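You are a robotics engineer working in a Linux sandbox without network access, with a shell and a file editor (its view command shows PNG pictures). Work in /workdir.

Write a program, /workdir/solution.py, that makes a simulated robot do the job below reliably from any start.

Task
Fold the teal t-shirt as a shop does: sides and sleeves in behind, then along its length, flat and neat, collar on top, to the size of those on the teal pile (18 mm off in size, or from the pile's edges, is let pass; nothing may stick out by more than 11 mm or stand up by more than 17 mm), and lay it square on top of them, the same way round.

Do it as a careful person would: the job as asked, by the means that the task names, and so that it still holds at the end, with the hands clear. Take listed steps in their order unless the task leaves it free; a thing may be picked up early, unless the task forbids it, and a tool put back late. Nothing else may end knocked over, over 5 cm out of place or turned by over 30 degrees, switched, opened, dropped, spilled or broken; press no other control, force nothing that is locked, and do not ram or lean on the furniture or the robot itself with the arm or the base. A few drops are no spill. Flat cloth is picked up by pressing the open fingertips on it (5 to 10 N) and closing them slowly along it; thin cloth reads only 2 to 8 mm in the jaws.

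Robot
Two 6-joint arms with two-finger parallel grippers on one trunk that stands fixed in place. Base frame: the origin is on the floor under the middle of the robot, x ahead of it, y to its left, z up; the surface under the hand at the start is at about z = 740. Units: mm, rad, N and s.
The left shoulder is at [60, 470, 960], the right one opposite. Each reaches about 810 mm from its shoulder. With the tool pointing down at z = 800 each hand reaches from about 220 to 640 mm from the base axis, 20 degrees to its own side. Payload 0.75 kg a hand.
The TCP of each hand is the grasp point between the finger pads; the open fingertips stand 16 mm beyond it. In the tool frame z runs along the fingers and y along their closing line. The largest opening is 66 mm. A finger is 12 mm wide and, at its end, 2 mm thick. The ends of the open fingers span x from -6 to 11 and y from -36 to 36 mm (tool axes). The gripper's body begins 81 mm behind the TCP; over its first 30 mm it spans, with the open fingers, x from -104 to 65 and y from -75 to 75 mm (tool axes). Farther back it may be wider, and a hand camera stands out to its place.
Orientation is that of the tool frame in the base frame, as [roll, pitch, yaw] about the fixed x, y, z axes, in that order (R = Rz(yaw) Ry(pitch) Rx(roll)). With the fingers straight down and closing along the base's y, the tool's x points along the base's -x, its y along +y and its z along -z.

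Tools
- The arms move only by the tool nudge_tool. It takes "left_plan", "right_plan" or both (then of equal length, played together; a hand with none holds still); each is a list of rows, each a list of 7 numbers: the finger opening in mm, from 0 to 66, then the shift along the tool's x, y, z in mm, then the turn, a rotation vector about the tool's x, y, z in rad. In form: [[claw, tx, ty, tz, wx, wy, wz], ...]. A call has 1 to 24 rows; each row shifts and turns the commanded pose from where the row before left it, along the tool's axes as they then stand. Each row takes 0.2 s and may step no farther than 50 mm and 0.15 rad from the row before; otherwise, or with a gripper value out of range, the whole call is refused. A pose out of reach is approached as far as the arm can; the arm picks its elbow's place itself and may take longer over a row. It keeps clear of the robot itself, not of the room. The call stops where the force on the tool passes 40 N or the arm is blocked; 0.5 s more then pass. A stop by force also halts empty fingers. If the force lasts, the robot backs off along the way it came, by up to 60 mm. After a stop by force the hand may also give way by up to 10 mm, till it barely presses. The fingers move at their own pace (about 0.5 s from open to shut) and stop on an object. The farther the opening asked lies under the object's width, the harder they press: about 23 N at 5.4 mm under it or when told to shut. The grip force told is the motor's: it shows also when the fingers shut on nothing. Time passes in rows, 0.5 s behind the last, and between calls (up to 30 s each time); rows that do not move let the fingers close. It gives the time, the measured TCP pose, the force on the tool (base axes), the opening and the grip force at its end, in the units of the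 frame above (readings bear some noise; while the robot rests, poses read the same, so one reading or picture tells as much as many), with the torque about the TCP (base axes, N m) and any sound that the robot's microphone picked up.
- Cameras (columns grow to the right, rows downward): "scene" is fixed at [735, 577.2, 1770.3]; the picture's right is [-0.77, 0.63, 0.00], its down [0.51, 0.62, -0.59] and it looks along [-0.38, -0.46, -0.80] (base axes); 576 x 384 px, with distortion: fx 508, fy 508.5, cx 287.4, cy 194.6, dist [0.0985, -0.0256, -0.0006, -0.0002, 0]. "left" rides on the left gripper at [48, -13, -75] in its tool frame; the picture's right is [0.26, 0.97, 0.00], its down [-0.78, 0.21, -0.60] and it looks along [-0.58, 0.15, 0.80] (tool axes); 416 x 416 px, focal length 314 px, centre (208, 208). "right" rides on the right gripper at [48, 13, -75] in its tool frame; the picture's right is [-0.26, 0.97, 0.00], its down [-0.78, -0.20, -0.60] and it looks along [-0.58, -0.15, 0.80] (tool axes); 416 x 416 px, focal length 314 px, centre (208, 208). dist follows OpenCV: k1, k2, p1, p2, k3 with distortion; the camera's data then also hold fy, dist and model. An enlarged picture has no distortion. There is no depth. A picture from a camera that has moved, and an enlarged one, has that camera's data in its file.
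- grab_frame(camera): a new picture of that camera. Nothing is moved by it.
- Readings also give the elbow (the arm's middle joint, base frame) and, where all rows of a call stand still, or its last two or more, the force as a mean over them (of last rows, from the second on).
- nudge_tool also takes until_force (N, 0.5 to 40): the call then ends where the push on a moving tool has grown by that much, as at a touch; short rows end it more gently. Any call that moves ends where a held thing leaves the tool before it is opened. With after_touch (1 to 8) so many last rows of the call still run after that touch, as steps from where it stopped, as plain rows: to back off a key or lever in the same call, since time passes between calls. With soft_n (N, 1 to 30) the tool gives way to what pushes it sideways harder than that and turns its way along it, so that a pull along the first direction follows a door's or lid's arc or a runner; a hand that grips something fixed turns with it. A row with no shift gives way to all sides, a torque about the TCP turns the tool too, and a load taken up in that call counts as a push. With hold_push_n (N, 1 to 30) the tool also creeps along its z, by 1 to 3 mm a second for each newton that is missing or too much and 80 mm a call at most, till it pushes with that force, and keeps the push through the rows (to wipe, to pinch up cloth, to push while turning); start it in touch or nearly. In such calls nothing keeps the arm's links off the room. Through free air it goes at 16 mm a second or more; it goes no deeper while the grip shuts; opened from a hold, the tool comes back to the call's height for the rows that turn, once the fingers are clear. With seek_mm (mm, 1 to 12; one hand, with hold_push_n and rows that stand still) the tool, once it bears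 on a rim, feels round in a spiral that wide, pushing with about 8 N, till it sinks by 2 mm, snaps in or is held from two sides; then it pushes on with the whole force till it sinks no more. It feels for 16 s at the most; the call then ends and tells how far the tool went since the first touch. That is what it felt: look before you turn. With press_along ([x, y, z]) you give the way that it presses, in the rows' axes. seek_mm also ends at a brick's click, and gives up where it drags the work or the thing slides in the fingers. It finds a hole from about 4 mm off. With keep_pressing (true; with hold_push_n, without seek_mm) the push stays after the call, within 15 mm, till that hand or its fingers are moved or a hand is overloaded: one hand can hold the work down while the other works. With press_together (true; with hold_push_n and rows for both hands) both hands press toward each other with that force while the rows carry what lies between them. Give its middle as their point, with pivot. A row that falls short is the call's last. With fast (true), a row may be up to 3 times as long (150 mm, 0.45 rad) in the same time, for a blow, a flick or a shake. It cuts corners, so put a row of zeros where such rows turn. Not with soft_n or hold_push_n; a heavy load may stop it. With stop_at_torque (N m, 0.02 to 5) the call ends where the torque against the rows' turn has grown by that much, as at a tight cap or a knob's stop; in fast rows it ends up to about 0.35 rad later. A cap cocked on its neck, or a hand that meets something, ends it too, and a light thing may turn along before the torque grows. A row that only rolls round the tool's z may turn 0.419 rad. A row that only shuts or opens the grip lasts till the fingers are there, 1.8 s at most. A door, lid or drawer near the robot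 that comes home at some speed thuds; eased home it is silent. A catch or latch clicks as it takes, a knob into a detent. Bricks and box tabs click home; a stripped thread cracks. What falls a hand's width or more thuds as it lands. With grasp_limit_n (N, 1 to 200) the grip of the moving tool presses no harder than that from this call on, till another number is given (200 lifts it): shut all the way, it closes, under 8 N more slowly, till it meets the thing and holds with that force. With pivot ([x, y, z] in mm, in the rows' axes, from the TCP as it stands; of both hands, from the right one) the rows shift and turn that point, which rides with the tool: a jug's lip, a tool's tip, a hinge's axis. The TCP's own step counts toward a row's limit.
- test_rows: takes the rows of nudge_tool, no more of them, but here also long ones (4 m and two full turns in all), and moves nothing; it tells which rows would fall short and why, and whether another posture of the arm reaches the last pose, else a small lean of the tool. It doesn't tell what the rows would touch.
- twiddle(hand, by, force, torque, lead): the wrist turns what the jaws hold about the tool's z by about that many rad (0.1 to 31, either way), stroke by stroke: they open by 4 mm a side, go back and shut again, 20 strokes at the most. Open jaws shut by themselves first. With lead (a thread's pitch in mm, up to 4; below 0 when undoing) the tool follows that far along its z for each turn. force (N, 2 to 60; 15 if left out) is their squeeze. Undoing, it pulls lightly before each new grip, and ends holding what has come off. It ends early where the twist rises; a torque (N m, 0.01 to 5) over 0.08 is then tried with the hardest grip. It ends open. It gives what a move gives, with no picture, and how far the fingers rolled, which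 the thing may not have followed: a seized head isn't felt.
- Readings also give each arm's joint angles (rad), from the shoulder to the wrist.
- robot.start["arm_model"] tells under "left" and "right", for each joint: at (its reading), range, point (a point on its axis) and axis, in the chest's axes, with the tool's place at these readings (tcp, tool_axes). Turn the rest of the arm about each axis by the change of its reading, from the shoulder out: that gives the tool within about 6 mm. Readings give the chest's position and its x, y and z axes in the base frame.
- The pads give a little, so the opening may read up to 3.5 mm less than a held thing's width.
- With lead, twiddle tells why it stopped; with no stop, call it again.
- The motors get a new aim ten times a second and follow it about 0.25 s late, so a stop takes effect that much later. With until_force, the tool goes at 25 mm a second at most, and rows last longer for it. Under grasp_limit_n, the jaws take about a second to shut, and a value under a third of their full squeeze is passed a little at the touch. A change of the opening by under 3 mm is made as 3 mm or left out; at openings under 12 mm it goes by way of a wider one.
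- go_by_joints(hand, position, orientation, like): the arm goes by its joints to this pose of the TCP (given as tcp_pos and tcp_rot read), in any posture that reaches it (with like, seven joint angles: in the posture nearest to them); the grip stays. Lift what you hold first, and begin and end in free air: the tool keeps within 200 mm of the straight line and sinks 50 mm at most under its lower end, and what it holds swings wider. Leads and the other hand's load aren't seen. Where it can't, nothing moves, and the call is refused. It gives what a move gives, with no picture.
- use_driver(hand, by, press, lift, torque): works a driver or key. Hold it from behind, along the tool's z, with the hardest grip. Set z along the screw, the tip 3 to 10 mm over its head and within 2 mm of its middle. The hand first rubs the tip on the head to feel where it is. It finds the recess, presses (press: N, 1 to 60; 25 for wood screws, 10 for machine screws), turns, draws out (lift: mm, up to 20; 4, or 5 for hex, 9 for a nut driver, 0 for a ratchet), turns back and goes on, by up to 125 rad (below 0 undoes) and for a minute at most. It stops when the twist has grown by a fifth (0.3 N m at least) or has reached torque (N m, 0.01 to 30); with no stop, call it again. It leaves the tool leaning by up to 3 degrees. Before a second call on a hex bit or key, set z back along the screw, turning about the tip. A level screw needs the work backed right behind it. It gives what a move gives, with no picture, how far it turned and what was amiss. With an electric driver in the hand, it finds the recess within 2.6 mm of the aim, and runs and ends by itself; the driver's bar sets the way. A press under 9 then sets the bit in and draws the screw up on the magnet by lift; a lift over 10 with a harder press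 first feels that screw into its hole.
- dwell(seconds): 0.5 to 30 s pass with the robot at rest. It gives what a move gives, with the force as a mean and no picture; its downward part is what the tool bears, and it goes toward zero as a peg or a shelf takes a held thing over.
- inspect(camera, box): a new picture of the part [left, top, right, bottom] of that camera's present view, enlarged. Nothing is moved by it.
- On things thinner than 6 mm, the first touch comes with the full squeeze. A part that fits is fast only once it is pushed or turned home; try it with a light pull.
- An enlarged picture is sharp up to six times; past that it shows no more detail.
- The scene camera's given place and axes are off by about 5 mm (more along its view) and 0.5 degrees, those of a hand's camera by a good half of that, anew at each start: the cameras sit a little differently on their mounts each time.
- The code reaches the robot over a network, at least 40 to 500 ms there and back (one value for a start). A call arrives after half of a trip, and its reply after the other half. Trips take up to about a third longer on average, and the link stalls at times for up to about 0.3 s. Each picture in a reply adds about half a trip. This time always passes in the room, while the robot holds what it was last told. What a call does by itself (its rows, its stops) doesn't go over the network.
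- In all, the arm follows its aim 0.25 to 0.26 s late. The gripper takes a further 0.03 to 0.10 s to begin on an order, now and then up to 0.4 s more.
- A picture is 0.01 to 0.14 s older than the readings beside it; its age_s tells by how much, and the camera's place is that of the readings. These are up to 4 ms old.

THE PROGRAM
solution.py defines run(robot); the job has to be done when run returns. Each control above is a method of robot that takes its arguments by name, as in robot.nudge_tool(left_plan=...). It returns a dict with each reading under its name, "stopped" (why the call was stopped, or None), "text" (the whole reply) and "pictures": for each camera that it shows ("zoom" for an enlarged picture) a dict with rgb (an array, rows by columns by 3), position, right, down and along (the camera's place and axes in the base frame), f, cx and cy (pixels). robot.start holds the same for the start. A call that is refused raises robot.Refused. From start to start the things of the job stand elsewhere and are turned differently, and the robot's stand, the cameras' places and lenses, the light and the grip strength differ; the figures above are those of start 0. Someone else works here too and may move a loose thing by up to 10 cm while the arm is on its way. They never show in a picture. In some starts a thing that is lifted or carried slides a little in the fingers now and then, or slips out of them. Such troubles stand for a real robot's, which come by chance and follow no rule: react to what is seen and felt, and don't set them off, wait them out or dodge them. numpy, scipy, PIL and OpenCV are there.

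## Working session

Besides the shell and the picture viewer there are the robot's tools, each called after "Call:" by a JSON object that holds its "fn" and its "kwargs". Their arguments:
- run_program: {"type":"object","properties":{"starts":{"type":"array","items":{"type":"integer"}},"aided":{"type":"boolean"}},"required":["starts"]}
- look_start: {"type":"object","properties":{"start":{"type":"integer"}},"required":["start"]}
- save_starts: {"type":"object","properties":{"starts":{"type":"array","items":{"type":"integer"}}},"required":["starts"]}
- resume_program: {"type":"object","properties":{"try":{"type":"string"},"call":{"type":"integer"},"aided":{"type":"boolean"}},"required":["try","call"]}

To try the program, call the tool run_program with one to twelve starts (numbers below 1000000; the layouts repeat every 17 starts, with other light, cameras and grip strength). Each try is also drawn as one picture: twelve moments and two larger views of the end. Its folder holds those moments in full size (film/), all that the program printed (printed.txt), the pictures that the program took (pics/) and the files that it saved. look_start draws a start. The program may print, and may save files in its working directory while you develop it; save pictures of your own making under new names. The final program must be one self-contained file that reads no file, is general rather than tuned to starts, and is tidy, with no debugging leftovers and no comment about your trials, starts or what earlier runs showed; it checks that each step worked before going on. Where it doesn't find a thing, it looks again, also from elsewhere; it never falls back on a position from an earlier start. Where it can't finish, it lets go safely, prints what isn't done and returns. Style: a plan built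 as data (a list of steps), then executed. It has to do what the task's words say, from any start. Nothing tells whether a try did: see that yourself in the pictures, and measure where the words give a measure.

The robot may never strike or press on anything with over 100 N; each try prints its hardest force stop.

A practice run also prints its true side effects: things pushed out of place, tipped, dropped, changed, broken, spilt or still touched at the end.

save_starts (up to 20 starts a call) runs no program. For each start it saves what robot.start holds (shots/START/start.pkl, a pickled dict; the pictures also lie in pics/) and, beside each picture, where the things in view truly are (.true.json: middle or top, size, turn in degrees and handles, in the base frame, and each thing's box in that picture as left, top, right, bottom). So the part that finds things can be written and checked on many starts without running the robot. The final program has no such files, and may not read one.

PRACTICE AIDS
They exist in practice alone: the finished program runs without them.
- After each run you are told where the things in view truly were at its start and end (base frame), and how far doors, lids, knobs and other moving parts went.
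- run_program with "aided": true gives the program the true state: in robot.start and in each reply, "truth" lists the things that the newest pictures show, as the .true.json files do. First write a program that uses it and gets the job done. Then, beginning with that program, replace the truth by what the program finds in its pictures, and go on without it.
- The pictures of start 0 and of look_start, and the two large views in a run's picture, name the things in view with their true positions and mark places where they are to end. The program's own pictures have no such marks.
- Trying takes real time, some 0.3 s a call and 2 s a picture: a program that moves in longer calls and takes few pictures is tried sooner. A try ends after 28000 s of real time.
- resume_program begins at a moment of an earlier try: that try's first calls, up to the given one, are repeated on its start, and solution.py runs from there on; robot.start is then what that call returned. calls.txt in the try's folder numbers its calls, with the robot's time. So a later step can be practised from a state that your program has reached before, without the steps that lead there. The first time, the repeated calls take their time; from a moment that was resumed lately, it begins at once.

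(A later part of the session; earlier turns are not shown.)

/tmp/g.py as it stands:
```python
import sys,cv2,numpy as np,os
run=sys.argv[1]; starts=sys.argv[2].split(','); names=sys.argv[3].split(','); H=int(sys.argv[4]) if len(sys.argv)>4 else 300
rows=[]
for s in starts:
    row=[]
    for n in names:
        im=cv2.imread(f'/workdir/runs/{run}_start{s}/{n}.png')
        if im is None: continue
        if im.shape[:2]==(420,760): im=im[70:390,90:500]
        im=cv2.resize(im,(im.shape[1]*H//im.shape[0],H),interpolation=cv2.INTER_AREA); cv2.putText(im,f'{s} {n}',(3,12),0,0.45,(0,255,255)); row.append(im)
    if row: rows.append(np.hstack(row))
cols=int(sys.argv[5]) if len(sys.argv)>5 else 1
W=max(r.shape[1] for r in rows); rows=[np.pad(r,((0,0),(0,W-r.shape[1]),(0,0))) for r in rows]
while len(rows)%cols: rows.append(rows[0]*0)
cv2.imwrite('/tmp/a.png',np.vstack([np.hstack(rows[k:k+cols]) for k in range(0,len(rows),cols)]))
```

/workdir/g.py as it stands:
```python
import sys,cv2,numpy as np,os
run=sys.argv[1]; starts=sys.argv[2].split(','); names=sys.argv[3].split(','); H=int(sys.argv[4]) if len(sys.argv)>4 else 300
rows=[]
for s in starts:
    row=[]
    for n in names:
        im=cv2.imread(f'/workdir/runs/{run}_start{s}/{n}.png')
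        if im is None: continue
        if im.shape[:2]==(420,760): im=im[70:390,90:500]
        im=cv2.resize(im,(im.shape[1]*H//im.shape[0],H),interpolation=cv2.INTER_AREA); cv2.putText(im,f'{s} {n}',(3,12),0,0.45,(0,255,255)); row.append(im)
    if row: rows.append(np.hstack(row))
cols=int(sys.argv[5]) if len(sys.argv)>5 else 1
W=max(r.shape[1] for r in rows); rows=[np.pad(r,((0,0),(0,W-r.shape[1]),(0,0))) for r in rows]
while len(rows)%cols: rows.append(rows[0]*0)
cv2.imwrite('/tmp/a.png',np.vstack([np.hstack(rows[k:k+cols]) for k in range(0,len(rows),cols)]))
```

Call:
{"fn": "run_program", "kwargs": {"starts": [0,1,2,4,5,6,7,9,11,13,15,16], "aided": true}}

```text
start 0: the program ran to its end; ended at 233 s after 108 calls; force stops 0; side effects: none; picture: runs/015_start0/film.png
truly, at the start (base frame, mm): teal t-shirt middle [481.0, 137.0, 766.0], its own corners (two of the hem, then the upper outer ends) [[422.0, 136.0, 746.0], [464.0, 170.0, 742.0], [478.0, 102.0, 741.0], [534.0, 273.0, 747.0]], the middle of its top edge [533.0, 158.0, 742.0], 20% lying open; blue card box right side middle [433.0, 361.0, 741.0], turned to 0.0 degrees (shut 90.0, open 0.0); blue card box right front ear middle [331.0, 361.0, 741.0], turned to -0.0 degrees (shut 90.0, open 0.0); blue card box right back ear middle [532.0, 361.0, 741.0], turned to 0.0 degrees (shut 90.0, open 0.0); blue card box middle [433.0, 480.0, 741.0], turned -90.0 degrees; blue card box front wall middle [334.0, 480.0, 741.0], turned to -0.0 degrees (shut 90.0, open 0.0); blue card box wall top middle [308.0, 480.0, 741.0], turned to -0.0 degrees (shut 90.0, open 0.0); blue card box inner wall middle [283.0, 480.0, 741.0], turned to 0.0 degrees (shut 90.0, open 0.0); blue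 card box back wall middle [532.0, 480.0, 741.0], turned to -0.0 degrees (shut 90.0, open 0.0); blue card box right lid wing middle [629.0, 371.0, 741.0], turned to 0.0 degrees (shut 90.0, open 0.0); blue card box left side middle [433.0, 599.0, 741.0], turned to 0.0 degrees (shut 90.0, open 0.0); blue card box lid middle [626.0, 480.0, 741.0], turned to 0.0 degrees (shut 90.0, open 0.0); blue card box left front ear middle [331.0, 599.0, 741.0], turned to -0.0 degrees (shut 90.0, open 0.0); blue card box left back ear middle [532.0, 599.0, 741.0], turned to 0.0 degrees (shut 90.0, open 0.0)
truly, at the end (base frame, mm): teal t-shirt middle [482.0, -58.0, 754.0], its own corners (two of the hem, then the upper outer ends) [[415.0, 45.0, 747.0], [485.0, -226.0, 747.0], [426.0, -131.0, 745.0], [512.0, -94.0, 741.0]], the middle of its top edge [385.0, -124.0, 746.0], 34% lying open; folded teal t-shirt middle [532.0, -530.0, 771.0], turned -99.0 degrees; folded teal t-shirt middle [541.0, -535.0, 750.0], turned -101.0 degrees
truly, parts that move: blue card box right side turns from 90 (shut) to 0 (open) degrees: 0 at the start, 0 to 0 on the way, 0 at the end; blue card box right front ear turns from 90 (shut) to 0 (open) degrees: -0 at the start, -0 to -0 on the way, -0 at the end; blue card box right back ear turns from 90 (shut) to 0 (open) degrees: 0 at the start, 0 to 0 on the way, 0 at the end; blue card box front wall turns from 90 (shut) to 0 (open) degrees: -0 at the start, -0 to -0 on the way, -0 at the end; blue card box wall top turns from 90 (shut) to 0 (open) degrees: -0 at the start, -0 to -0 on the way, -0 at the end; blue card box inner wall turns from 90 (shut) to 0 (open) degrees: 0 at the start, 0 to 0 on the way, 0 at the end; blue card box back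 wall turns from 90 (shut) to 0 (open) degrees: -0 at the start, -0 to -0 on the way, -0 at the end; blue card box right lid wing turns from 90 (shut) to 0 (open) degrees: 0 at the start, 0 to 0 on the way, 0 at the end
  return _methods._mean(a, axis=axis, dtype=dtype,
  ret = ret.dtype.type(ret / rcount)
trouble a hand fell short of its aim

start 1: the program ran to its end; ended at 227 s after 89 calls; force stops 0; side effects: none; picture: runs/015_start1/film.png
truly, at the start (base frame, mm): teal t-shirt middle [368.0, -62.0, 766.0], its own corners (two of the hem, then the upper outer ends) [[322.0, -101.0, 746.0], [333.0, -48.0, 742.0], [387.0, -91.0, 741.0], [323.0, 77.0, 747.0]], the middle of its top edge [395.0, -14.0, 742.0], 20% lying open; blue card box right front ear middle [232.0, 261.0, 741.0], turned to -0.0 degrees (shut 90.0, open 0.0); blue card box right side middle [333.0, 261.0, 741.0], turned to 0.0 degrees (shut 90.0, open 0.0); blue card box right back ear middle [432.0, 261.0, 741.0], turned to 0.0 degrees (shut 90.0, open 0.0); blue card box front wall middle [234.0, 380.0, 741.0], turned to -0.0 degrees (shut 90.0, open 0.0); folded teal t-shirt middle [460.0, -521.0, 771.0], turned -58.0 degrees; blue card box wall top middle [208.0, 380.0, 741.0], turned to -0.0 degrees (shut 90.0, open 0.0); blue card box middle [333.0, 380.0, 741.0], turned -90.0 degrees; blue card box inner wall middle [183.0, 380.0, 741.0], turned to 0.0 degrees (shut 90.0, open 0.0); folded teal t-shirt middle [466.0, -512.0, 750.0], turned -61.0 degrees; blue card box right lid wing middle [529.0, 271.0, 741.0], turned to 0.0 degrees (shut 90.0, open 0.0)
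truly, at the end (base frame, mm): teal t-shirt middle [479.0, -137.0, 754.0], its own corners (two of the hem, then the upper outer ends) [[430.0, 67.0, 742.0], [445.0, -288.0, 743.0], [409.0, -214.0, 741.0], [649.0, -201.0, 741.0]], the middle of its top edge [382.0, -215.0, 745.0], 38% lying open; blue card box right lid wing middle [519.0, 266.0, 742.0], turned to 0.0 degrees (shut 90.0, open 0.0); blue card box right back ear middle [421.0, 258.0, 742.0], turned to 0.0 degrees (shut 90.0, open 0.0); blue card box lid middle [517.0, 375.0, 741.0], turned to 0.0 degrees (shut 90.0, open 0.0); blue card box back wall middle [423.0, 376.0, 741.0], turned to -0.0 degrees (shut 90.0, open 0.0); box leaflet middle [747.0, 380.0, 873.0], turned -90.0 degrees; blue card box right side middle [322.0, 259.0, 741.0], turned to -0.0 degrees (shut 90.0, open 0.0); blue card box lid flap middle [607.0, 374.0, 742.0], turned to 0.0 degrees (shut 90.0, open 0.0)
truly, parts that move: blue card box right front ear turns from 90 (shut) to 0 (open) degrees: -0 at the start, -0 to 0.2 on the way, 0.2 at the end; blue card box right side turns from 90 (shut) to 0 (open) degrees: 0 at the start, 0 to 0 on the way, -0 at the end; blue card box right back ear turns from 90 (shut) to 0 (open) degrees: 0 at the start, 0 to 0 on the way, 0 at the end; blue card box front wall turns from 90 (shut) to 0 (open) degrees: -0 at the start, -0 to 0.1 on the way, 0.1 at the end; blue card box wall top turns from 90 (shut) to 0 (open) degrees: -0 at the start, -0 to -0 on the way, 0 at the end; blue card box inner wall turns from 90 (shut) to 0 (open) degrees: 0 at the start, 0 to 0 on the way, 0 at the end; blue card box right lid wing turns from 90 (shut) to 0 (open) degrees: 0 at the start, 0 to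 0 on the way, 0 at the end; blue card box back wall turns from 90 (shut) to 0 (open) degrees: -0 at the start, -0 to -0 on the way, -0 at the end
trouble out of reach

start 2: the program ran to its end; ended at 149 s after 72 calls; force stops 0; side effects: merch tee is still touched; picture: runs/015_start2/film.png
truly, at the start (base frame, mm): teal t-shirt middle [354.0, 35.0, 766.0], its own corners (two of the hem, then the upper outer ends) [[295.0, 24.0, 746.0], [331.0, 65.0, 742.0], [357.0, 0.0, 741.0], [383.0, 178.0, 747.0]], the middle of its top edge [401.0, 64.0, 742.0], 20% lying open; blue card box right back ear middle [432.0, 361.0, 741.0], turned to 0.0 degrees (shut 90.0, open 0.0); blue card box right side middle [333.0, 361.0, 741.0], turned to 0.0 degrees (shut 90.0, open 0.0); blue card box back wall middle [433.0, 480.0, 741.0], turned to -0.0 degrees (shut 90.0, open 0.0); blue card box right lid wing middle [529.0, 371.0, 741.0], turned to 0.0 degrees (shut 90.0, open 0.0); blue card box middle [333.0, 480.0, 741.0], turned -90.0 degrees; blue card box lid middle [527.0, 480.0, 741.0], turned to 0.0 degrees (shut 90.0, open 0.0); blue card box right front ear middle [232.0, 361.0, 741.0], turned to -0.0 degrees (shut 90.0, open 0.0); blue card box left back ear middle [432.0, 599.0, 741.0], turned to 0.0 degrees (shut 90.0, open 0.0); blue card box lid flap middle [616.0, 480.0, 741.0], turned to 0.0 degrees (shut 90.0, open 0.0); blue card box left lid wing middle [529.0, 589.0, 741.0], turned to 0.0 degrees (shut 90.0, open 0.0); blue card box left side middle [333.0, 599.0, 741.0], turned to 0.0 degrees (shut 90.0, open 0.0); blue card box inner wall middle [183.0, 480.0, 741.0], turned to 0.0 degrees (shut 90.0, open 0.0); cased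 cassette middle [450.0, 671.0, 775.0], turned 0.0 degrees; box leaflet middle [747.0, 480.0, 873.0], turned -90.0 degrees
truly, at the end (base frame, mm): teal t-shirt middle [480.0, 13.0, 744.0], its own corners (two of the hem, then the upper outer ends) [[236.0, 192.0, 742.0], [220.0, -154.0, 742.0], [588.0, -163.0, 741.0], [616.0, 193.0, 741.0]], the middle of its top edge [702.0, 12.0, 742.0], 95% lying open; folded teal t-shirt middle [460.0, -459.0, 771.0], turned -66.0 degrees; folded teal t-shirt middle [467.0, -450.0, 750.0], turned -68.0 degrees
truly, parts that move: blue card box right back ear turns from 90 (shut) to 0 (open) degrees: 0 at the start, 0 to 0 on the way, 0 at the end; blue card box right side turns from 90 (shut) to 0 (open) degrees: 0 at the start, 0 to 0 on the way, 0 at the end; blue card box back wall turns from 90 (shut) to 0 (open) degrees: -0 at the start, -0 to -0 on the way, -0 at the end; blue card box right lid wing turns from 90 (shut) to 0 (open) degrees: 0 at the start, 0 to 0 on the way, 0 at the end; blue card box lid turns from 90 (shut) to 0 (open) degrees: 0 at the start, 0 to 0 on the way, 0 at the end; blue card box right front ear turns from 90 (shut) to 0 (open) degrees: -0 at the start, -0 to -0 on the way, -0 at the end; blue card box left back ear turns from 90 (shut) to 0 (open) degrees: 0 at the start, 0 to 0 on the way, 0 at the end; blue card box lid flap turns from 90 (shut) to 0 (open) degrees: 0 at the start, 0 to 0 on the way, 0 at the end
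trouble out of reach

start 4: the program ran to its end; ended at 200 s after 88 calls; force stops 0; side effects: none; picture: runs/015_start4/film.png
truly, at the start (base frame, mm): teal t-shirt middle [352.0, -45.0, 766.0], its own corners (two of the hem, then the upper outer ends) [[296.0, -65.0, 746.0], [325.0, -20.0, 742.0], [360.0, -79.0, 741.0], [358.0, 101.0, 747.0]], the middle of its top edge [394.0, -9.0, 742.0], 21% lying open; blue card box right back ear middle [432.0, 261.0, 741.0], turned to 0.0 degrees (shut 90.0, open 0.0); blue card box right side middle [333.0, 261.0, 741.0], turned to 0.0 degrees (shut 90.0, open 0.0); blue card box right lid wing middle [529.0, 271.0, 741.0], turned to 0.0 degrees (shut 90.0, open 0.0); blue card box back wall middle [432.0, 380.0, 741.0], turned to -0.0 degrees (shut 90.0, open 0.0); blue card box middle [333.0, 380.0, 741.0], turned -90.0 degrees; blue card box lid middle [526.0, 380.0, 741.0], turned to 0.0 degrees (shut 90.0, open 0.0); blue card box lid flap middle [616.0, 380.0, 741.0], turned to 0.0 degrees (shut 90.0, open 0.0); box leaflet middle [747.0, 380.0, 873.0], turned -90.0 degrees
truly, at the end (base frame, mm): teal t-shirt middle [476.0, -129.0, 754.0], its own corners (two of the hem, then the upper outer ends) [[439.0, 53.0, 743.0], [493.0, -281.0, 742.0], [386.0, -214.0, 753.0], [648.0, -178.0, 746.0]], the middle of its top edge [381.0, -212.0, 755.0], 40% lying open; blue card box right lid wing middle [511.0, 260.0, 742.0], turned to 0.0 degrees (shut 90.0, open 0.0); blue card box right back ear middle [413.0, 254.0, 742.0], turned to 0.0 degrees (shut 90.0, open 0.0); blue card box lid middle [512.0, 370.0, 742.0], turned to 0.0 degrees (shut 90.0, open 0.0); blue card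 box back wall middle [418.0, 373.0, 742.0], turned to -0.0 degrees (shut 90.0, open 0.0); box leaflet middle [747.0, 380.0, 873.0], turned -90.0 degrees; blue card box right side middle [314.0, 257.0, 742.0], turned to -0.0 degrees (shut 90.0, open 0.0); blue card box lid flap middle [601.0, 366.0, 742.0], turned to 0.0 degrees (shut 90.0, open 0.0)
truly, parts that move: blue card box right back ear turns from 90 (shut) to 0 (open) degrees: 0 at the start, 0 to 0 on the way, 0 at the end; blue card box right side turns from 90 (shut) to 0 (open) degrees: 0 at the start, 0 to 0 on the way, -0 at the end; blue card box right lid wing turns from 90 (shut) to 0 (open) degrees: 0 at the start, 0 to 0 on the way, 0 at the end; blue card box back wall turns from 90 (shut) to 0 (open) degrees: -0 at the start, -0 to -0 on the way, -0 at the end; blue card box lid turns from 90 (shut) to 0 (open) degrees: 0 at the start, 0 to 0 on the way, 0 at the end; blue card box lid flap turns from 90 (shut) to 0 (open) degrees: 0 at the start, 0 to 0 on the way, 0 at the end; blue card box right front ear turns from 90 (shut) to 0 (open) degrees: -0 at the start, -0 to 0.1 on the way, 0.1 at the end; blue card box front wall turns from 90 (shut) to 0 (open) degrees: -0 at the start, -0 to -0 on the way, -0 at the end
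trouble out of reach

start 5: the program ran to its end; ended at 84 s after 42 calls; force stops 0; side effects: merch tee is still touched; picture: runs/015_start5/film.png
truly, at the start (base frame, mm): teal t-shirt middle [439.0, -117.0, 766.0], its own corners (two of the hem, then the upper outer ends) [[381.0, -133.0, 746.0], [413.0, -90.0, 742.0], [444.0, -152.0, 741.0], [457.0, 28.0, 747.0]], the middle of its top edge [484.0, -85.0, 742.0], 20% lying open; blue card box right side middle [383.0, 211.0, 741.0], turned to 0.0 degrees (shut 90.0, open 0.0); blue card box right front ear middle [281.0, 211.0, 741.0], turned to -0.0 degrees (shut 90.0, open 0.0); blue card box right back ear middle [482.0, 211.0, 741.0], turned to 0.0 degrees (shut 90.0, open 0.0); blue card box middle [383.0, 330.0, 741.0], turned -90.0 degrees; blue card box front wall middle [284.0, 330.0, 741.0], turned to -0.0 degrees (shut 90.0, open 0.0); blue card box wall top middle [258.0, 330.0, 741.0], turned to -0.0 degrees (shut 90.0, open 0.0); blue card box inner wall middle [233.0, 330.0, 741.0], turned to 0.0 degrees (shut 90.0, open 0.0); blue card box right lid wing middle [579.0, 221.0, 741.0], turned to 0.0 degrees (shut 90.0, open 0.0); blue card box back wall middle [482.0, 330.0, 741.0], turned to -0.0 degrees (shut 90.0, open 0.0)
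truly, at the end (base frame, mm): teal t-shirt middle [595.0, 98.0, 764.0], its own corners (two of the hem, then the upper outer ends) [[479.0, 48.0, 742.0], [611.0, -147.0, 748.0], [559.0, -91.0, 741.0], [567.0, 368.0, 862.0]], the middle of its top edge [522.0, 182.0, 743.0], 33% lying open; blue card box lid middle [576.0, 330.0, 741.0], turned to 0.0 degrees (shut 90.0, open 0.0); blue card box left lid wing middle [579.0, 439.0, 741.0], turned to 0.0 degrees (shut 90.0, open 0.0); blue card box back wall middle [482.0, 330.0, 741.0], turned to -0.0 degrees (shut 90.0, open 0.0); blue card box left back ear middle [482.0, 449.0, 741.0], turned to 0.0 degrees (shut 90.0, open 0.0); blue card box right lid wing middle [579.0, 221.0, 741.0], turned to 0.0 degrees (shut 90.0, open 0.0); box leaflet middle [797.0, 330.0, 873.0], turned -90.0 degrees; blue card box right back ear middle [482.0, 211.0, 741.0], turned to 0.0 degrees (shut 90.0, open 0.0); blue card box middle [383.0, 330.0, 741.0], turned -90.0 degrees; blue card box left side middle [383.0, 449.0, 741.0], turned to -0.0 degrees (shut 90.0, open 0.0); blue card box right side middle [383.0, 211.0, 741.0], turned to -0.0 degrees (shut 90.0, open 0.0); memory stick pack middle [370.0, 535.0, 748.0], turned -6.0 degrees; blue card box front wall middle [284.0, 330.0, 741.0], turned to -0.0 degrees (shut 90.0, open 0.0); blue card box left front ear middle [281.0, 449.0, 741.0], turned to -0.0 degrees (shut 90.0, open 0.0); blue card box wall top middle [258.0, 330.0, 741.0], turned to 0.0 degrees (shut 90.0, open 0.0); blue card box right front ear middle [281.0, 211.0, 741.0], turned to -0.0 degrees (shut 90.0, open 0.0)
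truly, parts that move: blue card box right side turns from 90 (shut) to 0 (open) degrees: 0 at the start, 0 to 0 on the way, -0 at the end; blue card box right front ear turns from 90 (shut) to 0 (open) degrees: -0 at the start, -0 to -0 on the way, -0 at the end; blue card box right back ear turns from 90 (shut) to 0 (open) degrees: 0 at the start, 0 to 0 on the way, 0 at the end; blue card box front wall turns from 90 (shut) to 0 (open) degrees: -0 at the start, -0 to -0 on the way, -0 at the end; blue card box wall top turns from 90 (shut) to 0 (open) degrees: -0 at the start, -0 to -0 on the way, 0 at the end; blue card box inner wall turns from 90 (shut) to 0 (open) degrees: 0 at the start, 0 to 0 on the way, 0 at the end; blue card box right lid wing turns from 90 (shut) to 0 (open) degrees: 0 at the start, 0 to 0 on the way, 0 at the end; blue card box back wall turns from 90 (shut) to 0 (open) degrees: -0 at the start, -0 to -0 on the way, -0 at the end
trouble out of reach

start 6: the program ran to its end; ended at 373 s after 165 calls; force stops 0; side effects: merch pile was pushed out of place; picture: runs/015_start6/film.png
truly, at the start (base frame, mm): teal t-shirt middle [393.0, -25.0, 766.0], its own corners (two of the hem, then the upper outer ends) [[346.0, -60.0, 746.0], [360.0, -8.0, 742.0], [411.0, -55.0, 741.0], [357.0, 117.0, 747.0]], the middle of its top edge [423.0, 22.0, 742.0], 20% lying open; blue card box right front ear middle [282.0, 211.0, 741.0], turned to -0.0 degrees (shut 90.0, open 0.0); blue card box right side middle [383.0, 211.0, 741.0], turned to 0.0 degrees (shut 90.0, open 0.0); blue card box right back ear middle [482.0, 211.0, 741.0], turned to 0.0 degrees (shut 90.0, open 0.0); blue card box front wall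 middle [284.0, 330.0, 741.0], turned to -0.0 degrees (shut 90.0, open 0.0); blue card box wall top middle [258.0, 330.0, 741.0], turned to -0.0 degrees (shut 90.0, open 0.0); blue card box inner wall middle [233.0, 330.0, 741.0], turned to 0.0 degrees (shut 90.0, open 0.0); blue card box middle [383.0, 330.0, 741.0], turned -90.0 degrees; blue card box back wall middle [483.0, 330.0, 741.0], turned to -0.0 degrees (shut 90.0, open 0.0)
truly, at the end (base frame, mm): teal t-shirt middle [459.0, -632.0, 768.0], its own corners (two of the hem, then the upper outer ends) [[357.0, -588.0, 742.0], [375.0, -638.0, 741.0], [583.0, -605.0, 766.0], [417.0, -584.0, 750.0]], the middle of its top edge [541.0, -518.0, 785.0], 40% lying open; blue card box right side middle [351.0, 214.0, 742.0], turned to 0.3 degrees (shut 90.0, open 0.0); blue card box right back ear middle [450.0, 211.0, 742.0], turned to -0.0 degrees (shut 90.0, open 0.0); blue card box middle [356.0, 333.0, 742.0], turned -92.0 degrees; blue card box back wall middle [455.0, 330.0, 742.0], turned to -0.0 degrees (shut 90.0, open 0.0); blue card box right front ear middle [250.0, 218.0, 742.0], turned to 0.4 degrees (shut 90.0, open 0.0); blue card box right lid wing middle [548.0, 217.0, 742.0], turned to 0.4 degrees (shut 90.0, open 0.0); blue card box lid middle [549.0, 326.0, 741.0], turned to 0.0 degrees (shut 90.0, open 0.0); folded teal t-shirt middle [552.0, -589.0, 776.0], turned -37.0 degrees; folded teal t-shirt middle [559.0, -581.0, 750.0], turned -42.0 degrees
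truly, parts that move: blue card box right front ear turns from 90 (shut) to 0 (open) degrees: -0 at the start, -0 to 0.4 on the way, 0.4 at the end; blue card box right side turns from 90 (shut) to 0 (open) degrees: 0 at the start, 0 to 0.3 on the way, 0.3 at the end; blue card box right back ear turns from 90 (shut) to 0 (open) degrees: 0 at the start, 0 to 0 on the way, -0 at the end; blue card box front wall turns from 90 (shut) to 0 (open) degrees: -0 at the start, -0 to 0.1 on the way, -0 at the end; blue card box wall top turns from 90 (shut) to 0 (open) degrees: -0 at the start, -0 to 0.2 on the way, 0.2 at the end; blue card box inner wall turns from 90 (shut) to 0 (open) degrees: 0 at the start, 0 to 0.1 on the way, 0.1 at the end; blue card box back wall turns from 90 (shut) to 0 (open) degrees: -0 at the start, -0.2 to -0 on the way, -0 at the end; blue card box left side turns from 90 (shut) to 0 (open) degrees: 0 at the start, 0 to 0 on the way, -0 at the end

start 7: the program ran to its end; ended at 167 s after 73 calls; force stops 0; side effects: merch tee is still touched; picture: runs/015_start7/film.png
truly, at the start (base frame, mm): teal t-shirt middle [523.0, 88.0, 766.0], its own corners (two of the hem, then the upper outer ends) [[463.0, 86.0, 746.0], [504.0, 120.0, 742.0], [520.0, 53.0, 741.0], [573.0, 225.0, 747.0]], the middle of its top edge [574.0, 110.0, 742.0], 20% lying open; blue card box right front ear middle [332.0, 411.0, 741.0], turned to -0.0 degrees (shut 90.0, open 0.0); blue card box right side middle [433.0, 411.0, 741.0], turned to 0.0 degrees (shut 90.0, open 0.0); blue card box right back ear middle [532.0, 411.0, 741.0], turned to 0.0 degrees (shut 90.0, open 0.0); folded teal t-shirt middle [401.0, -412.0, 771.0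], turned -104.0 degrees; blue card box front wall middle [334.0, 530.0, 741.0], turned to -0.0 degrees (shut 90.0, open 0.0); blue card box wall top middle [308.0, 530.0, 741.0], turned to -0.0 degrees (shut 90.0, open 0.0); blue card box inner wall middle [283.0, 530.0, 741.0], turned to 0.0 degrees (shut 90.0, open 0.0); folded teal t-shirt middle [411.0, -414.0, 750.0], turned -107.0 degrees; blue card box middle [433.0, 530.0, 741.0], turned -90.0 degrees
truly, at the end (base frame, mm): teal t-shirt middle [489.0, 14.0, 745.0], its own corners (two of the hem, then the upper outer ends) [[230.0, 188.0, 742.0], [235.0, -167.0, 742.0], [588.0, -167.0, 741.0], [631.0, 206.0, 744.0]], the middle of its top edge [711.0, 17.0, 742.0], 93% lying open; folded teal t-shirt middle [401.0, -412.0, 771.0], turned -104.0 degrees; folded teal t-shirt middle [411.0, -414.0, 750.0], turned -107.0 degrees
truly, parts that move: blue card box right front ear turns from 90 (shut) to 0 (open) degrees: -0 at the start, -0 to -0 on the way, -0 at the end; blue card box right side turns from 90 (shut) to 0 (open) degrees: 0 at the start, 0 to 0 on the way, 0 at the end; blue card box right back ear turns from 90 (shut) to 0 (open) degrees: 0 at the start, 0 to 0 on the way, 0 at the end; blue card box front wall turns from 90 (shut) to 0 (open) degrees: -0 at the start, -0 to -0 on the way, -0 at the end; blue card box wall top turns from 90 (shut) to 0 (open) degrees: -0 at the start, -0 to -0 on the way, -0 at the end; blue card box inner wall turns from 90 (shut) to 0 (open) degrees: 0 at the start, 0 to 0 on the way, 0 at the end; blue card box back wall turns from 90 (shut) to 0 (open) degrees: -0 at the start, -0 to -0 on the way, -0 at the end; blue card box right lid wing turns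 from 90 (shut) to 0 (open) degrees: 0 at the start, 0 to 0 on the way, 0 at the end
trouble out of reach

start 9: the program ran to its end; ended at 169 s after 73 calls; force stops 0; side effects: merch tee is still touched; picture: runs/015_start9/film.png
truly, at the start (base frame, mm): teal t-shirt middle [423.0, 118.0, 766.0], its own corners (two of the hem, then the upper outer ends) [[365.0, 104.0, 746.0], [399.0, 146.0, 742.0], [428.0, 83.0, 741.0], [446.0, 262.0, 747.0]], the middle of its top edge [469.0, 149.0, 742.0], 20% lying open; blue card box right front ear middle [331.0, 361.0, 741.0], turned to -0.0 degrees (shut 90.0, open 0.0); blue card box right side middle [433.0, 361.0, 741.0], turned to 0.0 degrees (shut 90.0, open 0.0); blue card box right back ear middle [532.0, 361.0, 741.0], turned to 0.0 degrees (shut 90.0, open 0.0); blue card box front wall middle [334.0, 480.0, 741.0], turned to -0.0 degrees (shut 90.0, open 0.0); blue card box wall top middle [308.0, 480.0, 741.0], turned to -0.0 degrees (shut 90.0, open 0.0); blue card box middle [433.0, 480.0, 741.0], turned -90.0 degrees; blue card box inner wall middle [283.0, 480.0, 741.0], turned to 0.0 degrees (shut 90.0, open 0.0); blue card box right lid wing middle [629.0, 371.0, 741.0], turned to 0.0 degrees (shut 90.0, open 0.0); blue card box back wall middle [532.0, 480.0, 741.0], turned to -0.0 degrees (shut 90.0, open 0.0)
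truly, at the end (base frame, mm): teal t-shirt middle [485.0, 13.0, 745.0], its own corners (two of the hem, then the upper outer ends) [[226.0, 187.0, 742.0], [231.0, -160.0, 742.0], [581.0, -179.0, 741.0], [623.0, 171.0, 746.0]], the middle of its top edge [706.0, 15.0, 742.0], 91% lying open; folded teal t-shirt middle [509.0, -528.0, 771.0], turned -95.0 degrees; folded teal t-shirt middle [518.0, -530.0, 750.0], turned -97.0 degrees
truly, parts that move: blue card box right front ear turns from 90 (shut) to 0 (open) degrees: -0 at the start, -0 to -0 on the way, -0 at the end; blue card box right side turns from 90 (shut) to 0 (open) degrees: 0 at the start, 0 to 0 on the way, 0 at the end; blue card box right back ear turns from 90 (shut) to 0 (open) degrees: 0 at the start, 0 to 0 on the way, 0 at the end; blue card box front wall turns from 90 (shut) to 0 (open) degrees: -0 at the start, -0 to -0 on the way, -0 at the end; blue card box wall top turns from 90 (shut) to 0 (open) degrees: -0 at the start, -0 to -0 on the way, -0 at the end; blue card box inner wall turns from 90 (shut) to 0 (open) degrees: 0 at the start, 0 to 0 on the way, 0 at the end; blue card box right lid wing turns from 90 (shut) to 0 (open) degrees: 0 at the start, 0 to 0 on the way, 0 at the end; blue card box back wall turns from 90 (shut) to 0 (open) degrees: -0 at the start, -0 to -0 on the way, -0 at the end
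trouble out of reach

start 11: the program ran to its end; ended at 149 s after 72 calls; force stops 0; side effects: merch tee is still touched; picture: runs/015_start11/film.png
truly, at the start (base frame, mm): teal t-shirt middle [432.0, 64.0, 766.0], its own corners (two of the hem, then the upper outer ends) [[372.0, 61.0, 746.0], [413.0, 96.0, 742.0], [429.0, 29.0, 741.0], [481.0, 201.0, 747.0]], the middle of its top edge [482.0, 86.0, 742.0], 20% lying open; blue card box right front ear middle [332.0, 361.0, 741.0], turned to -0.0 degrees (shut 90.0, open 0.0); blue card box right side middle [433.0, 361.0, 741.0], turned to 0.0 degrees (shut 90.0, open 0.0); blue card box right back ear middle [532.0, 361.0, 741.0], turned to 0.0 degrees (shut 90.0, open 0.0)
truly, at the end (base frame, mm): teal t-shirt middle [486.0, 13.0, 744.0], its own corners (two of the hem, then the upper outer ends) [[248.0, 188.0, 742.0], [226.0, -160.0, 742.0], [590.0, -153.0, 741.0], [614.0, 181.0, 741.0]], the middle of its top edge [706.0, 12.0, 742.0], 92% lying open; folded teal t-shirt middle [449.0, -387.0, 771.0], turned -114.0 degrees; folded teal t-shirt middle [459.0, -383.0, 750.0], turned -116.0 degrees
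truly, parts that move: blue card box right front ear turns from 90 (shut) to 0 (open) degrees: -0 at the start, -0 to -0 on the way, -0 at the end; blue card box right side turns from 90 (shut) to 0 (open) degrees: 0 at the start, 0 to 0 on the way, 0 at the end; blue card box right back ear turns from 90 (shut) to 0 (open) degrees: 0 at the start, 0 to 0 on the way, 0 at the end; blue card box front wall turns from 90 (shut) to 0 (open) degrees: -0 at the start, -0 to -0 on the way, -0 at the end; blue card box inner wall turns from 90 (shut) to 0 (open) degrees: 0 at the start, 0 to 0 on the way, 0 at the end; blue card box back wall turns from 90 (shut) to 0 (open) degrees: -0 at the start, -0 to -0 on the way, -0 at the end; blue card box right lid wing turns from 90 (shut) to 0 (open) degrees: 0 at the start, 0 to 0 on the way, 0 at the end; blue card box left front ear turns from 90 (shut) to 0 (open) degrees: -0 at the start, -0 to -0 on the way, -0 at the end
trouble out of reach

start 13: the program ran to its end; ended at 372 s after 181 calls; force stops 0; side effects: none; picture: runs/015_start13/film.png
truly, at the start (base frame, mm): teal t-shirt middle [475.0, 42.0, 766.0], its own corners (two of the hem, then the upper outer ends) [[434.0, -2.0, 746.0], [439.0, 52.0, 742.0], [497.0, 15.0, 741.0], [414.0, 174.0, 747.0]], the middle of its top edge [495.0, 93.0, 742.0], 20% lying open; blue card box right front ear middle [282.0, 311.0, 741.0], turned to -0.0 degrees (shut 90.0, open 0.0); blue card box right side middle [383.0, 311.0, 741.0], turned to 0.0 degrees (shut 90.0, open 0.0); blue card box right back ear middle [482.0, 311.0, 741.0], turned to 0.0 degrees (shut 90.0, open 0.0); blue card box front wall middle [284.0, 430.0, 741.0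], turned to -0.0 degrees (shut 90.0, open 0.0); blue card box middle [383.0, 430.0, 741.0], turned -90.0 degrees; blue card box wall top middle [258.0, 430.0, 741.0], turned to -0.0 degrees (shut 90.0, open 0.0); blue card box inner wall middle [233.0, 430.0, 741.0], turned to 0.0 degrees (shut 90.0, open 0.0); blue card box right lid wing middle [579.0, 321.0, 741.0], turned to 0.0 degrees (shut 90.0, open 0.0); blue card box back wall middle [483.0, 430.0, 741.0], turned to -0.0 degrees (shut 90.0, open 0.0)
truly, at the end (base frame, mm): teal t-shirt middle [392.0, -510.0, 772.0], its own corners (two of the hem, then the upper outer ends) [[437.0, -319.0, 742.0], [357.0, -494.0, 752.0], [400.0, -664.0, 763.0], [441.0, -380.0, 758.0]], the middle of its top edge [506.0, -583.0, 783.0], 41% lying open; blue card box right side middle [396.0, 307.0, 742.0], turned to 0.1 degrees (shut 90.0, open 0.0); blue card box right front ear middle [294.0, 307.0, 742.0], turned to 0.0 degrees (shut 90.0, open 0.0); blue card box right back ear middle [494.0, 308.0, 742.0], turned to 0.2 degrees (shut 90.0, open 0.0); blue card box middle [395.0, 426.0, 742.0], turned -90.0 degrees; blue card box front wall middle [296.0, 426.0, 742.0], turned to -0.1 degrees (shut 90.0, open 0.0); blue card box wall top middle [270.0, 426.0, 742.0], turned to 0.5 degrees (shut 90.0, open 0.0); blue card box back wall middle [494.0, 427.0, 742.0], turned to -0.0 degrees (shut 90.0, open 0.0); blue card box inner wall middle [244.0, 426.0, 742.0], turned to 0.0 degrees (shut 90.0, open 0.0); folded teal t-shirt middle [451.0, -569.0, 771.0], turned -112.0 degrees; folded teal t-shirt middle [459.0, -575.0, 750.0], turned -107.0 degrees
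truly, parts that move: blue card box right front ear turns from 90 (shut) to 0 (open) degrees: -0 at the start, -0 to -0 on the way, 0 at the end; blue card box right side turns from 90 (shut) to 0 (open) degrees: 0 at the start, 0 to 0.1 on the way, 0.1 at the end; blue card box right back ear turns from 90 (shut) to 0 (open) degrees: 0 at the start, 0 to 0.2 on the way, 0.2 at the end; blue card box front wall turns from 90 (shut) to 0 (open) degrees: -0 at the start, -0.1 to -0 on the way, -0.1 at the end; blue card box wall top turns from 90 (shut) to 0 (open) degrees: -0 at the start, -0 to 0.5 on the way, 0.5 at the end; blue card box inner wall turns from 90 (shut) to 0 (open) degrees: 0 at the start, 0 to 0 on the way, 0 at the end; blue card box right lid wing turns from 90 (shut) to 0 (open) degrees: 0 at the start, 0 to 0.3 on the way, 0.3 at the end; blue card box back wall turns from 90 (shut) to 0 (open) degrees: -0 at the start, -0 to -0 on the way, -0 at the end

start 15: the program ran to its end; ended at 167 s after 73 calls; force stops 0; side effects: merch tee is still touched; picture: runs/015_start15/film.png
truly, at the start (base frame, mm): teal t-shirt middle [490.0, -160.0, 766.0], its own corners (two of the hem, then the upper outer ends) [[438.0, -190.0, 746.0], [458.0, -140.0, 742.0], [504.0, -192.0, 741.0], [470.0, -16.0, 747.0]], the middle of its top edge [525.0, -117.0, 742.0], 21% lying open; blue card box right front ear middle [332.0, 161.0, 741.0], turned to -0.0 degrees (shut 90.0, open 0.0); blue card box right side middle [433.0, 161.0, 741.0], turned to 0.0 degrees (shut 90.0, open 0.0); blue card box right back ear middle [532.0, 161.0, 741.0], turned to 0.0 degrees (shut 90.0, open 0.0); blue card box front wall middle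 [334.0, 280.0, 741.0], turned to -0.0 degrees (shut 90.0, open 0.0); blue card box wall top middle [308.0, 280.0, 741.0], turned to -0.0 degrees (shut 90.0, open 0.0); blue card box inner wall middle [283.0, 280.0, 741.0], turned to 0.0 degrees (shut 90.0, open 0.0); blue card box middle [433.0, 280.0, 741.0], turned -90.0 degrees; blue card box back wall middle [533.0, 280.0, 741.0], turned to -0.0 degrees (shut 90.0, open 0.0); blue card box right lid wing middle [629.0, 171.0, 741.0], turned to 0.0 degrees (shut 90.0, open 0.0)
truly, at the end (base frame, mm): teal t-shirt middle [482.0, 14.0, 745.0], its own corners (two of the hem, then the upper outer ends) [[244.0, 187.0, 742.0], [240.0, -156.0, 742.0], [581.0, -178.0, 741.0], [623.0, 194.0, 745.0]], the middle of its top edge [702.0, 16.0, 742.0], 91% lying open; blue card box inner wall middle [283.0, 280.0, 741.0], turned to 0.0 degrees (shut 90.0, open 0.0); blue card box wall top middle [308.0, 280.0, 741.0], turned to 0.0 degrees (shut 90.0, open 0.0); blue card box front wall middle [334.0, 280.0, 741.0], turned to -0.0 degrees (shut 90.0, open 0.0); blue card box middle [433.0, 280.0, 741.0], turned -90.0 degrees
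truly, parts that move: blue card box right front ear turns from 90 (shut) to 0 (open) degrees: -0 at the start, -0 to -0 on the way, -0 at the end; blue card box right side turns from 90 (shut) to 0 (open) degrees: 0 at the start, 0 to 0 on the way, -0 at the end; blue card box right back ear turns from 90 (shut) to 0 (open) degrees: 0 at the start, 0 to 0 on the way, 0 at the end; blue card box front wall turns from 90 (shut) to 0 (open) degrees: -0 at the start, -0 to -0 on the way, -0 at the end; blue card box wall top turns from 90 (shut) to 0 (open) degrees: -0 at the start, -0 to -0 on the way, 0 at the end; blue card box inner wall turns from 90 (shut) to 0 (open) degrees: 0 at the start, 0 to 0 on the way, 0 at the end; blue card box back wall turns from 90 (shut) to 0 (open) degrees: -0 at the start, -0 to -0 on the way, -0 at the end; blue card box right lid wing turns from 90 (shut) to 0 (open) degrees: 0 at the start, 0 to 0 on the way, 0 at the end
trouble out of reach

start 16: the program ran to its end; ended at 166 s after 74 calls; force stops 0; side effects: merch tee is still touched; picture: runs/015_start16/film.png
truly, at the start (base frame, mm): teal t-shirt middle [544.0, 92.0, 766.0], its own corners (two of the hem, then the upper outer ends) [[484.0, 89.0, 746.0], [525.0, 124.0, 742.0], [542.0, 57.0, 741.0], [592.0, 230.0, 747.0]], the middle of its top edge [594.0, 114.0, 742.0], 20% lying open; blue card box right front ear middle [332.0, 361.0, 741.0], turned to -0.0 degrees (shut 90.0, open 0.0); blue card box right side middle [433.0, 361.0, 741.0], turned to 0.0 degrees (shut 90.0, open 0.0); blue card box right back ear middle [532.0, 361.0, 741.0], turned to 0.0 degrees (shut 90.0, open 0.0); blue card box front wall middle [334.0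, 480.0, 741.0], turned to -0.0 degrees (shut 90.0, open 0.0); blue card box wall top middle [308.0, 480.0, 741.0], turned to -0.0 degrees (shut 90.0, open 0.0); blue card box inner wall middle [283.0, 480.0, 741.0], turned to 0.0 degrees (shut 90.0, open 0.0); blue card box middle [433.0, 480.0, 741.0], turned -90.0 degrees
truly, at the end (base frame, mm): teal t-shirt middle [482.0, 9.0, 745.0], its own corners (two of the hem, then the upper outer ends) [[227.0, 185.0, 742.0], [228.0, -161.0, 747.0], [579.0, -172.0, 741.0], [624.0, 171.0, 749.0]], the middle of its top edge [701.0, 10.0, 742.0], 90% lying open; folded teal t-shirt middle [495.0, -508.0, 771.0], turned -59.0 degrees; folded teal t-shirt middle [500.0, -499.0, 750.0], turned -62.0 degrees
truly, parts that move: blue card box right front ear turns from 90 (shut) to 0 (open) degrees: -0 at the start, -0 to -0 on the way, -0 at the end; blue card box right side turns from 90 (shut) to 0 (open) degrees: 0 at the start, 0 to 0 on the way, 0 at the end; blue card box right back ear turns from 90 (shut) to 0 (open) degrees: 0 at the start, 0 to 0 on the way, 0 at the end; blue card box front wall turns from 90 (shut) to 0 (open) degrees: -0 at the start, -0 to -0 on the way, -0 at the end; blue card box wall top turns from 90 (shut) to 0 (open) degrees: -0 at the start, -0 to -0 on the way, -0 at the end; blue card box inner wall turns from 90 (shut) to 0 (open) degrees: 0 at the start, 0 to 0 on the way, 0 at the end; blue card box back wall turns from 90 (shut) to 0 (open) degrees: -0 at the start, -0 to -0 on the way, -0 at the end; blue card box right lid wing turns from 90 (shut) to 0 (open) degrees: 0 at the start, 0 to 0 on the way, 0 at the end
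trouble out of reach
```

```bash
cd /workdir; for s in 0 1 2 4 5 7 9 11 15 16; do echo "== $s"; grep -v "^  view" runs/015_start$s/log.txt | tail -5 | cut -c1-260; done
```

```text
== 0
   TEXT time_s: 231.6 / left_tcp_pos: [550.2, -96.7, 928.7] / left_tcp_rot: [-2.707, 1.086, 2.245] / left_ft_force: [-13.0, 10.6, 6.9] / left_wrist_torque: [0.04, -0.01, 0.01] / left_finger_gap: 38.0 / left_gripper_force: 0.1 / left_joint angles: [0.707, 1.168
 t 232.4  SHORT | l [ 530. -108.  927.] [ 0.17 -1.05 -1.32] err [21. 16. 70.] F [-16.2, 12.1, 5.3] gap 38.0 | r [ 430. -159.  876.] [0.09 0.09 1.19] err [6. 1. 8.] F [-2.6, -0.7, 0.5] gap 38.0
   TEXT time_s: 232.4 / left_tcp_pos: [550.4, -96.7, 941.5] / left_tcp_rot: [-2.73, 1.094, 2.222] / left_ft_force: [-16.2, 12.1, 5.3] / left_wrist_torque: [-0.06, -0.05, -0.01] / left_finger_gap: 38.0 / left_gripper_force: 0.2 / left_joint angles: [0.707, 1.16
 t 233.3  SHORT | l [ 529. -107.  918.] [ 0.16 -1.04 -1.31] err [24. 24. 67.] F [-7.2, 5.3, 5.2] gap 38.0 | r [ 430. -161.  871.] [0.09 0.08 1.23] err [5. 1. 6.] F [-2.5, -1.8, 1.4] gap 38.0
   TEXT time_s: 233.3 / left_tcp_pos: [549.9, -96.5, 931.7] / left_tcp_rot: [-2.712, 1.084, 2.239] / left_ft_force: [-7.2, 5.3, 5.2] / left_wrist_torque: [0.02, 0.0, -0.03] / left_finger_gap: 38.0 / left_gripper_force: 0.1 / left_joint angles: [0.707, 1.169, 0
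== 1
 t 221.4   | l [ 354.  240. 1176.] [-0.01 -0.86  1.31] err [15. -1.  2.] F [-2.9, 0.0, -2.1] gap 66.0 | r [ 353. -143. 1164.] [ 0.    0.86 -1.32] err [13. -2. -9.] F [-1.9, -0.6, -1.8] gap 66.0
 t 224.4   | l [ 485.  240. 1148.] [ 0.21 -0.87  1.17] err [ 9. -0.  0.] F [-3.3, -0.3, -2.0] gap 66.0 | r [ 484. -143. 1137.] [ 0.22  0.87 -1.17] err [  7.  -2. -11.] F [-3.8, -1.4, -1.2] gap 66.0
  TRUTH {'centre': [479.0, -137.0, 754.0], 'corners': [[282.0, -151.0, 749.0], [457.0, -286.0, 742.0], [664.0, -202.0, 751.0], [430.0, 67.0, 742.0]], 'top_z': 792.0, 'own_corners': [[430.0, 67.0, 742.0], [445.0, -288.0, 743.0], [409.0, -214.0, 741.0], [649.0, 
LINE [433.84050725  50.        ] [0.3190387  0.94774169] [ 541.71248424 -262.70573518] [ 592.43246783 -112.03610357] -47.53824240206392
TAKE left [ 587. -128.] [0.32 0.95] -1.2
== 2
 t 148.4   | l [270. -88. 778.] [0.17 0.01 0.  ] err [19.  4.  6.] F [-0.7, -1.7, 0.9] gap 33.6
 t 149.2   | l [261. -90. 761.] [0.17 0.01 0.01] err [30.  7.  8.] F [0.0, 0.1, 3.2] gap 33.6
   pinch miss [1.067e+01 2.320e+00 4.810e+00 2.000e-02 1.000e-02 1.000e-02]
GAPS [33.6, 65.5]
TAKE right [672. -91.] [1. 0.] -1.2
== 4
 t 195.7   | l [ 347.  244. 1167.] [-0.01 -0.86  1.3 ] err [ 7.  3. -7.] F [-3.3, 1.1, -1.8] gap 65.8 | r [ 350. -143. 1165.] [-0.    0.85 -1.31] err [11. -3. -8.] F [-2.4, -1.2, -0.8] gap 65.9
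 t 198.2   | l [ 483.  243. 1142.] [ 0.21 -0.88  1.17] err [ 6.  2. -6.] F [-2.4, -0.3, 0.3] gap 65.8 | r [ 486. -142. 1140.] [ 0.22  0.87 -1.17] err [ 9. -2. -8.] F [-2.8, -1.2, -0.7] gap 65.9
  TRUTH {'centre': [476.0, -129.0, 754.0], 'corners': [[269.0, -137.0, 753.0], [487.0, -284.0, 749.0], [654.0, -171.0, 743.0], [439.0, 53.0, 743.0]], 'top_z': 790.0, 'own_corners': [[439.0, 53.0, 743.0], [493.0, -281.0, 742.0], [386.0, -214.0, 753.0], [648.0, 
LINE [469.91798419  50.        ] [0.59771602 0.8017079 ] [ 479.94793546 -274.50010109] [ 608.37172637 -102.24711714] -152.14784041250454
TAKE left [ 598. -116.] [0.6 0.8] -1.2
== 5
 t 76.8   | l [529. 353. 921.] [ 0.37 -0.11 -0.25] err [-4. -7. -5.] F [-3.5, -0.6, -0.6] gap 3.1 | r [ 530. -127.  926.] [0.31 0.23 0.64] err [-3.  3. -0.] F [-3.7, -1.3, -1.3] gap 4.3
 t 77.8   | l [585. 354. 865.] [ 0.37 -0.1  -0.22] err [-5. -6. -5.] F [-3.1, -0.6, 0.6] gap 3.1 | r [ 586. -127.  871.] [0.33 0.21 0.58] err [-4.  3.  1.] F [-3.6, -2.3, -1.3] gap 4.3
 t 83.5   | r [ 361.  -80. 1044.] [ 0.05  0.93 -1.27] err [ 5. -1. -2.] F [2.6, 1.7, 0.1] gap 66.0
  TRUTH {'centre': [595.0, 98.0, 764.0], 'corners': [[544.0, -97.0, 762.0], [611.0, -147.0, 748.0], [605.0, 360.0, 856.0], [563.0, 365.0, 855.0]], 'top_z': 869.0, 'own_corners': [[479.0, 48.0, 742.0], [611.0, -147.0, 748.0], [559.0, -91.0, 741.0], [567.0, 368.
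TAKE right [548. 205.] [-0.81 -0.58] -1.2
== 7
 t 166.3   | l [252. -97. 776.] [ 0.16  0.   -0.01] err [11. -2.  5.] F [-1.4, 2.1, 0.6] gap 33.9
 t 167.2   | l [248. -96. 761.] [ 0.17 -0.   -0.  ] err [19. -3.  7.] F [0.2, -2.4, 6.1] gap 33.9
   pinch miss [ 7.55 -0.75  5.37  0.02 -0.    0.  ]
GAPS [33.9, 66.1]
TAKE right [672. -97.] [ 1.   -0.01] -1.2
== 9
 t 167.3   | l [266. -96. 774.] [0.25 0.02 0.  ] err [15. -1.  2.] F [-2.3, 5.8, -0.1] gap 34.1
 t 168.4   | l [262. -98. 766.] [0.25 0.   0.01] err [27. -4. 10.] F [0.5, -0.6, 0.3] gap 34.1
   pinch miss [11.44 -2.55 10.6   0.    0.    0.  ]
GAPS [34.1, 65.6]
TAKE right [674. -90.] [1.   0.01] -1.2
== 11
 t 147.8   | l [259. -96. 775.] [0.2  0.01 0.01] err [16.  0.  3.] F [-0.1, 2.3, 0.5] gap 33.7
 t 148.6   | l [253. -97. 764.] [0.21 0.   0.02] err [25. -0.  8.] F [0.7, -1.1, 0.4] gap 33.7
   pinch miss [ 9.53 -0.47  8.26  0.01 -0.    0.  ]
GAPS [33.7, 65.3]
TAKE right [672. -91.] [1.   0.01] -1.2
== 15
 t 166.1   | l [ 268. -100.  778.] [ 0.31 -0.    0.01] err [18. -2.  7.] F [-0.1, -1.0, 0.8] gap 34.0
 t 167.0   | l [268. -99. 772.] [ 0.31 -0.    0.02] err [36. -3. 21.] F [0.6, -1.5, 0.9] gap 34.0
   pinch miss [ 1.778e+01 -9.700e-01  1.712e+01  1.000e-02 -1.000e-02  0.000e+00]
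GAPS [34.0, 65.8]
TAKE right [670. -92.] [1.   0.01] -1.2
== 16
 t 164.2   | l [266. -97. 779.] [0.21 0.   0.01] err [16. -3.  7.] F [0.8, -1.7, 0.6] gap 34.0
 t 165.4   | l [259. -94. 761.] [0.21 0.   0.01] err [25. -2.  9.] F [1.6, -2.3, 2.5] gap 34.0
   pinch miss [9.28 0.24 5.3  0.01 0.   0.01]
GAPS [34.0, 66.0]
TAKE right [672. -95.] [ 1. -0.] -1.2
```

```bash
cd /workdir; python3 g.py 015 0,1,4,6,13 m5,f0,f1,k0,k1,g0,g1 230 2>/dev/null
```

```text
(no output)
```

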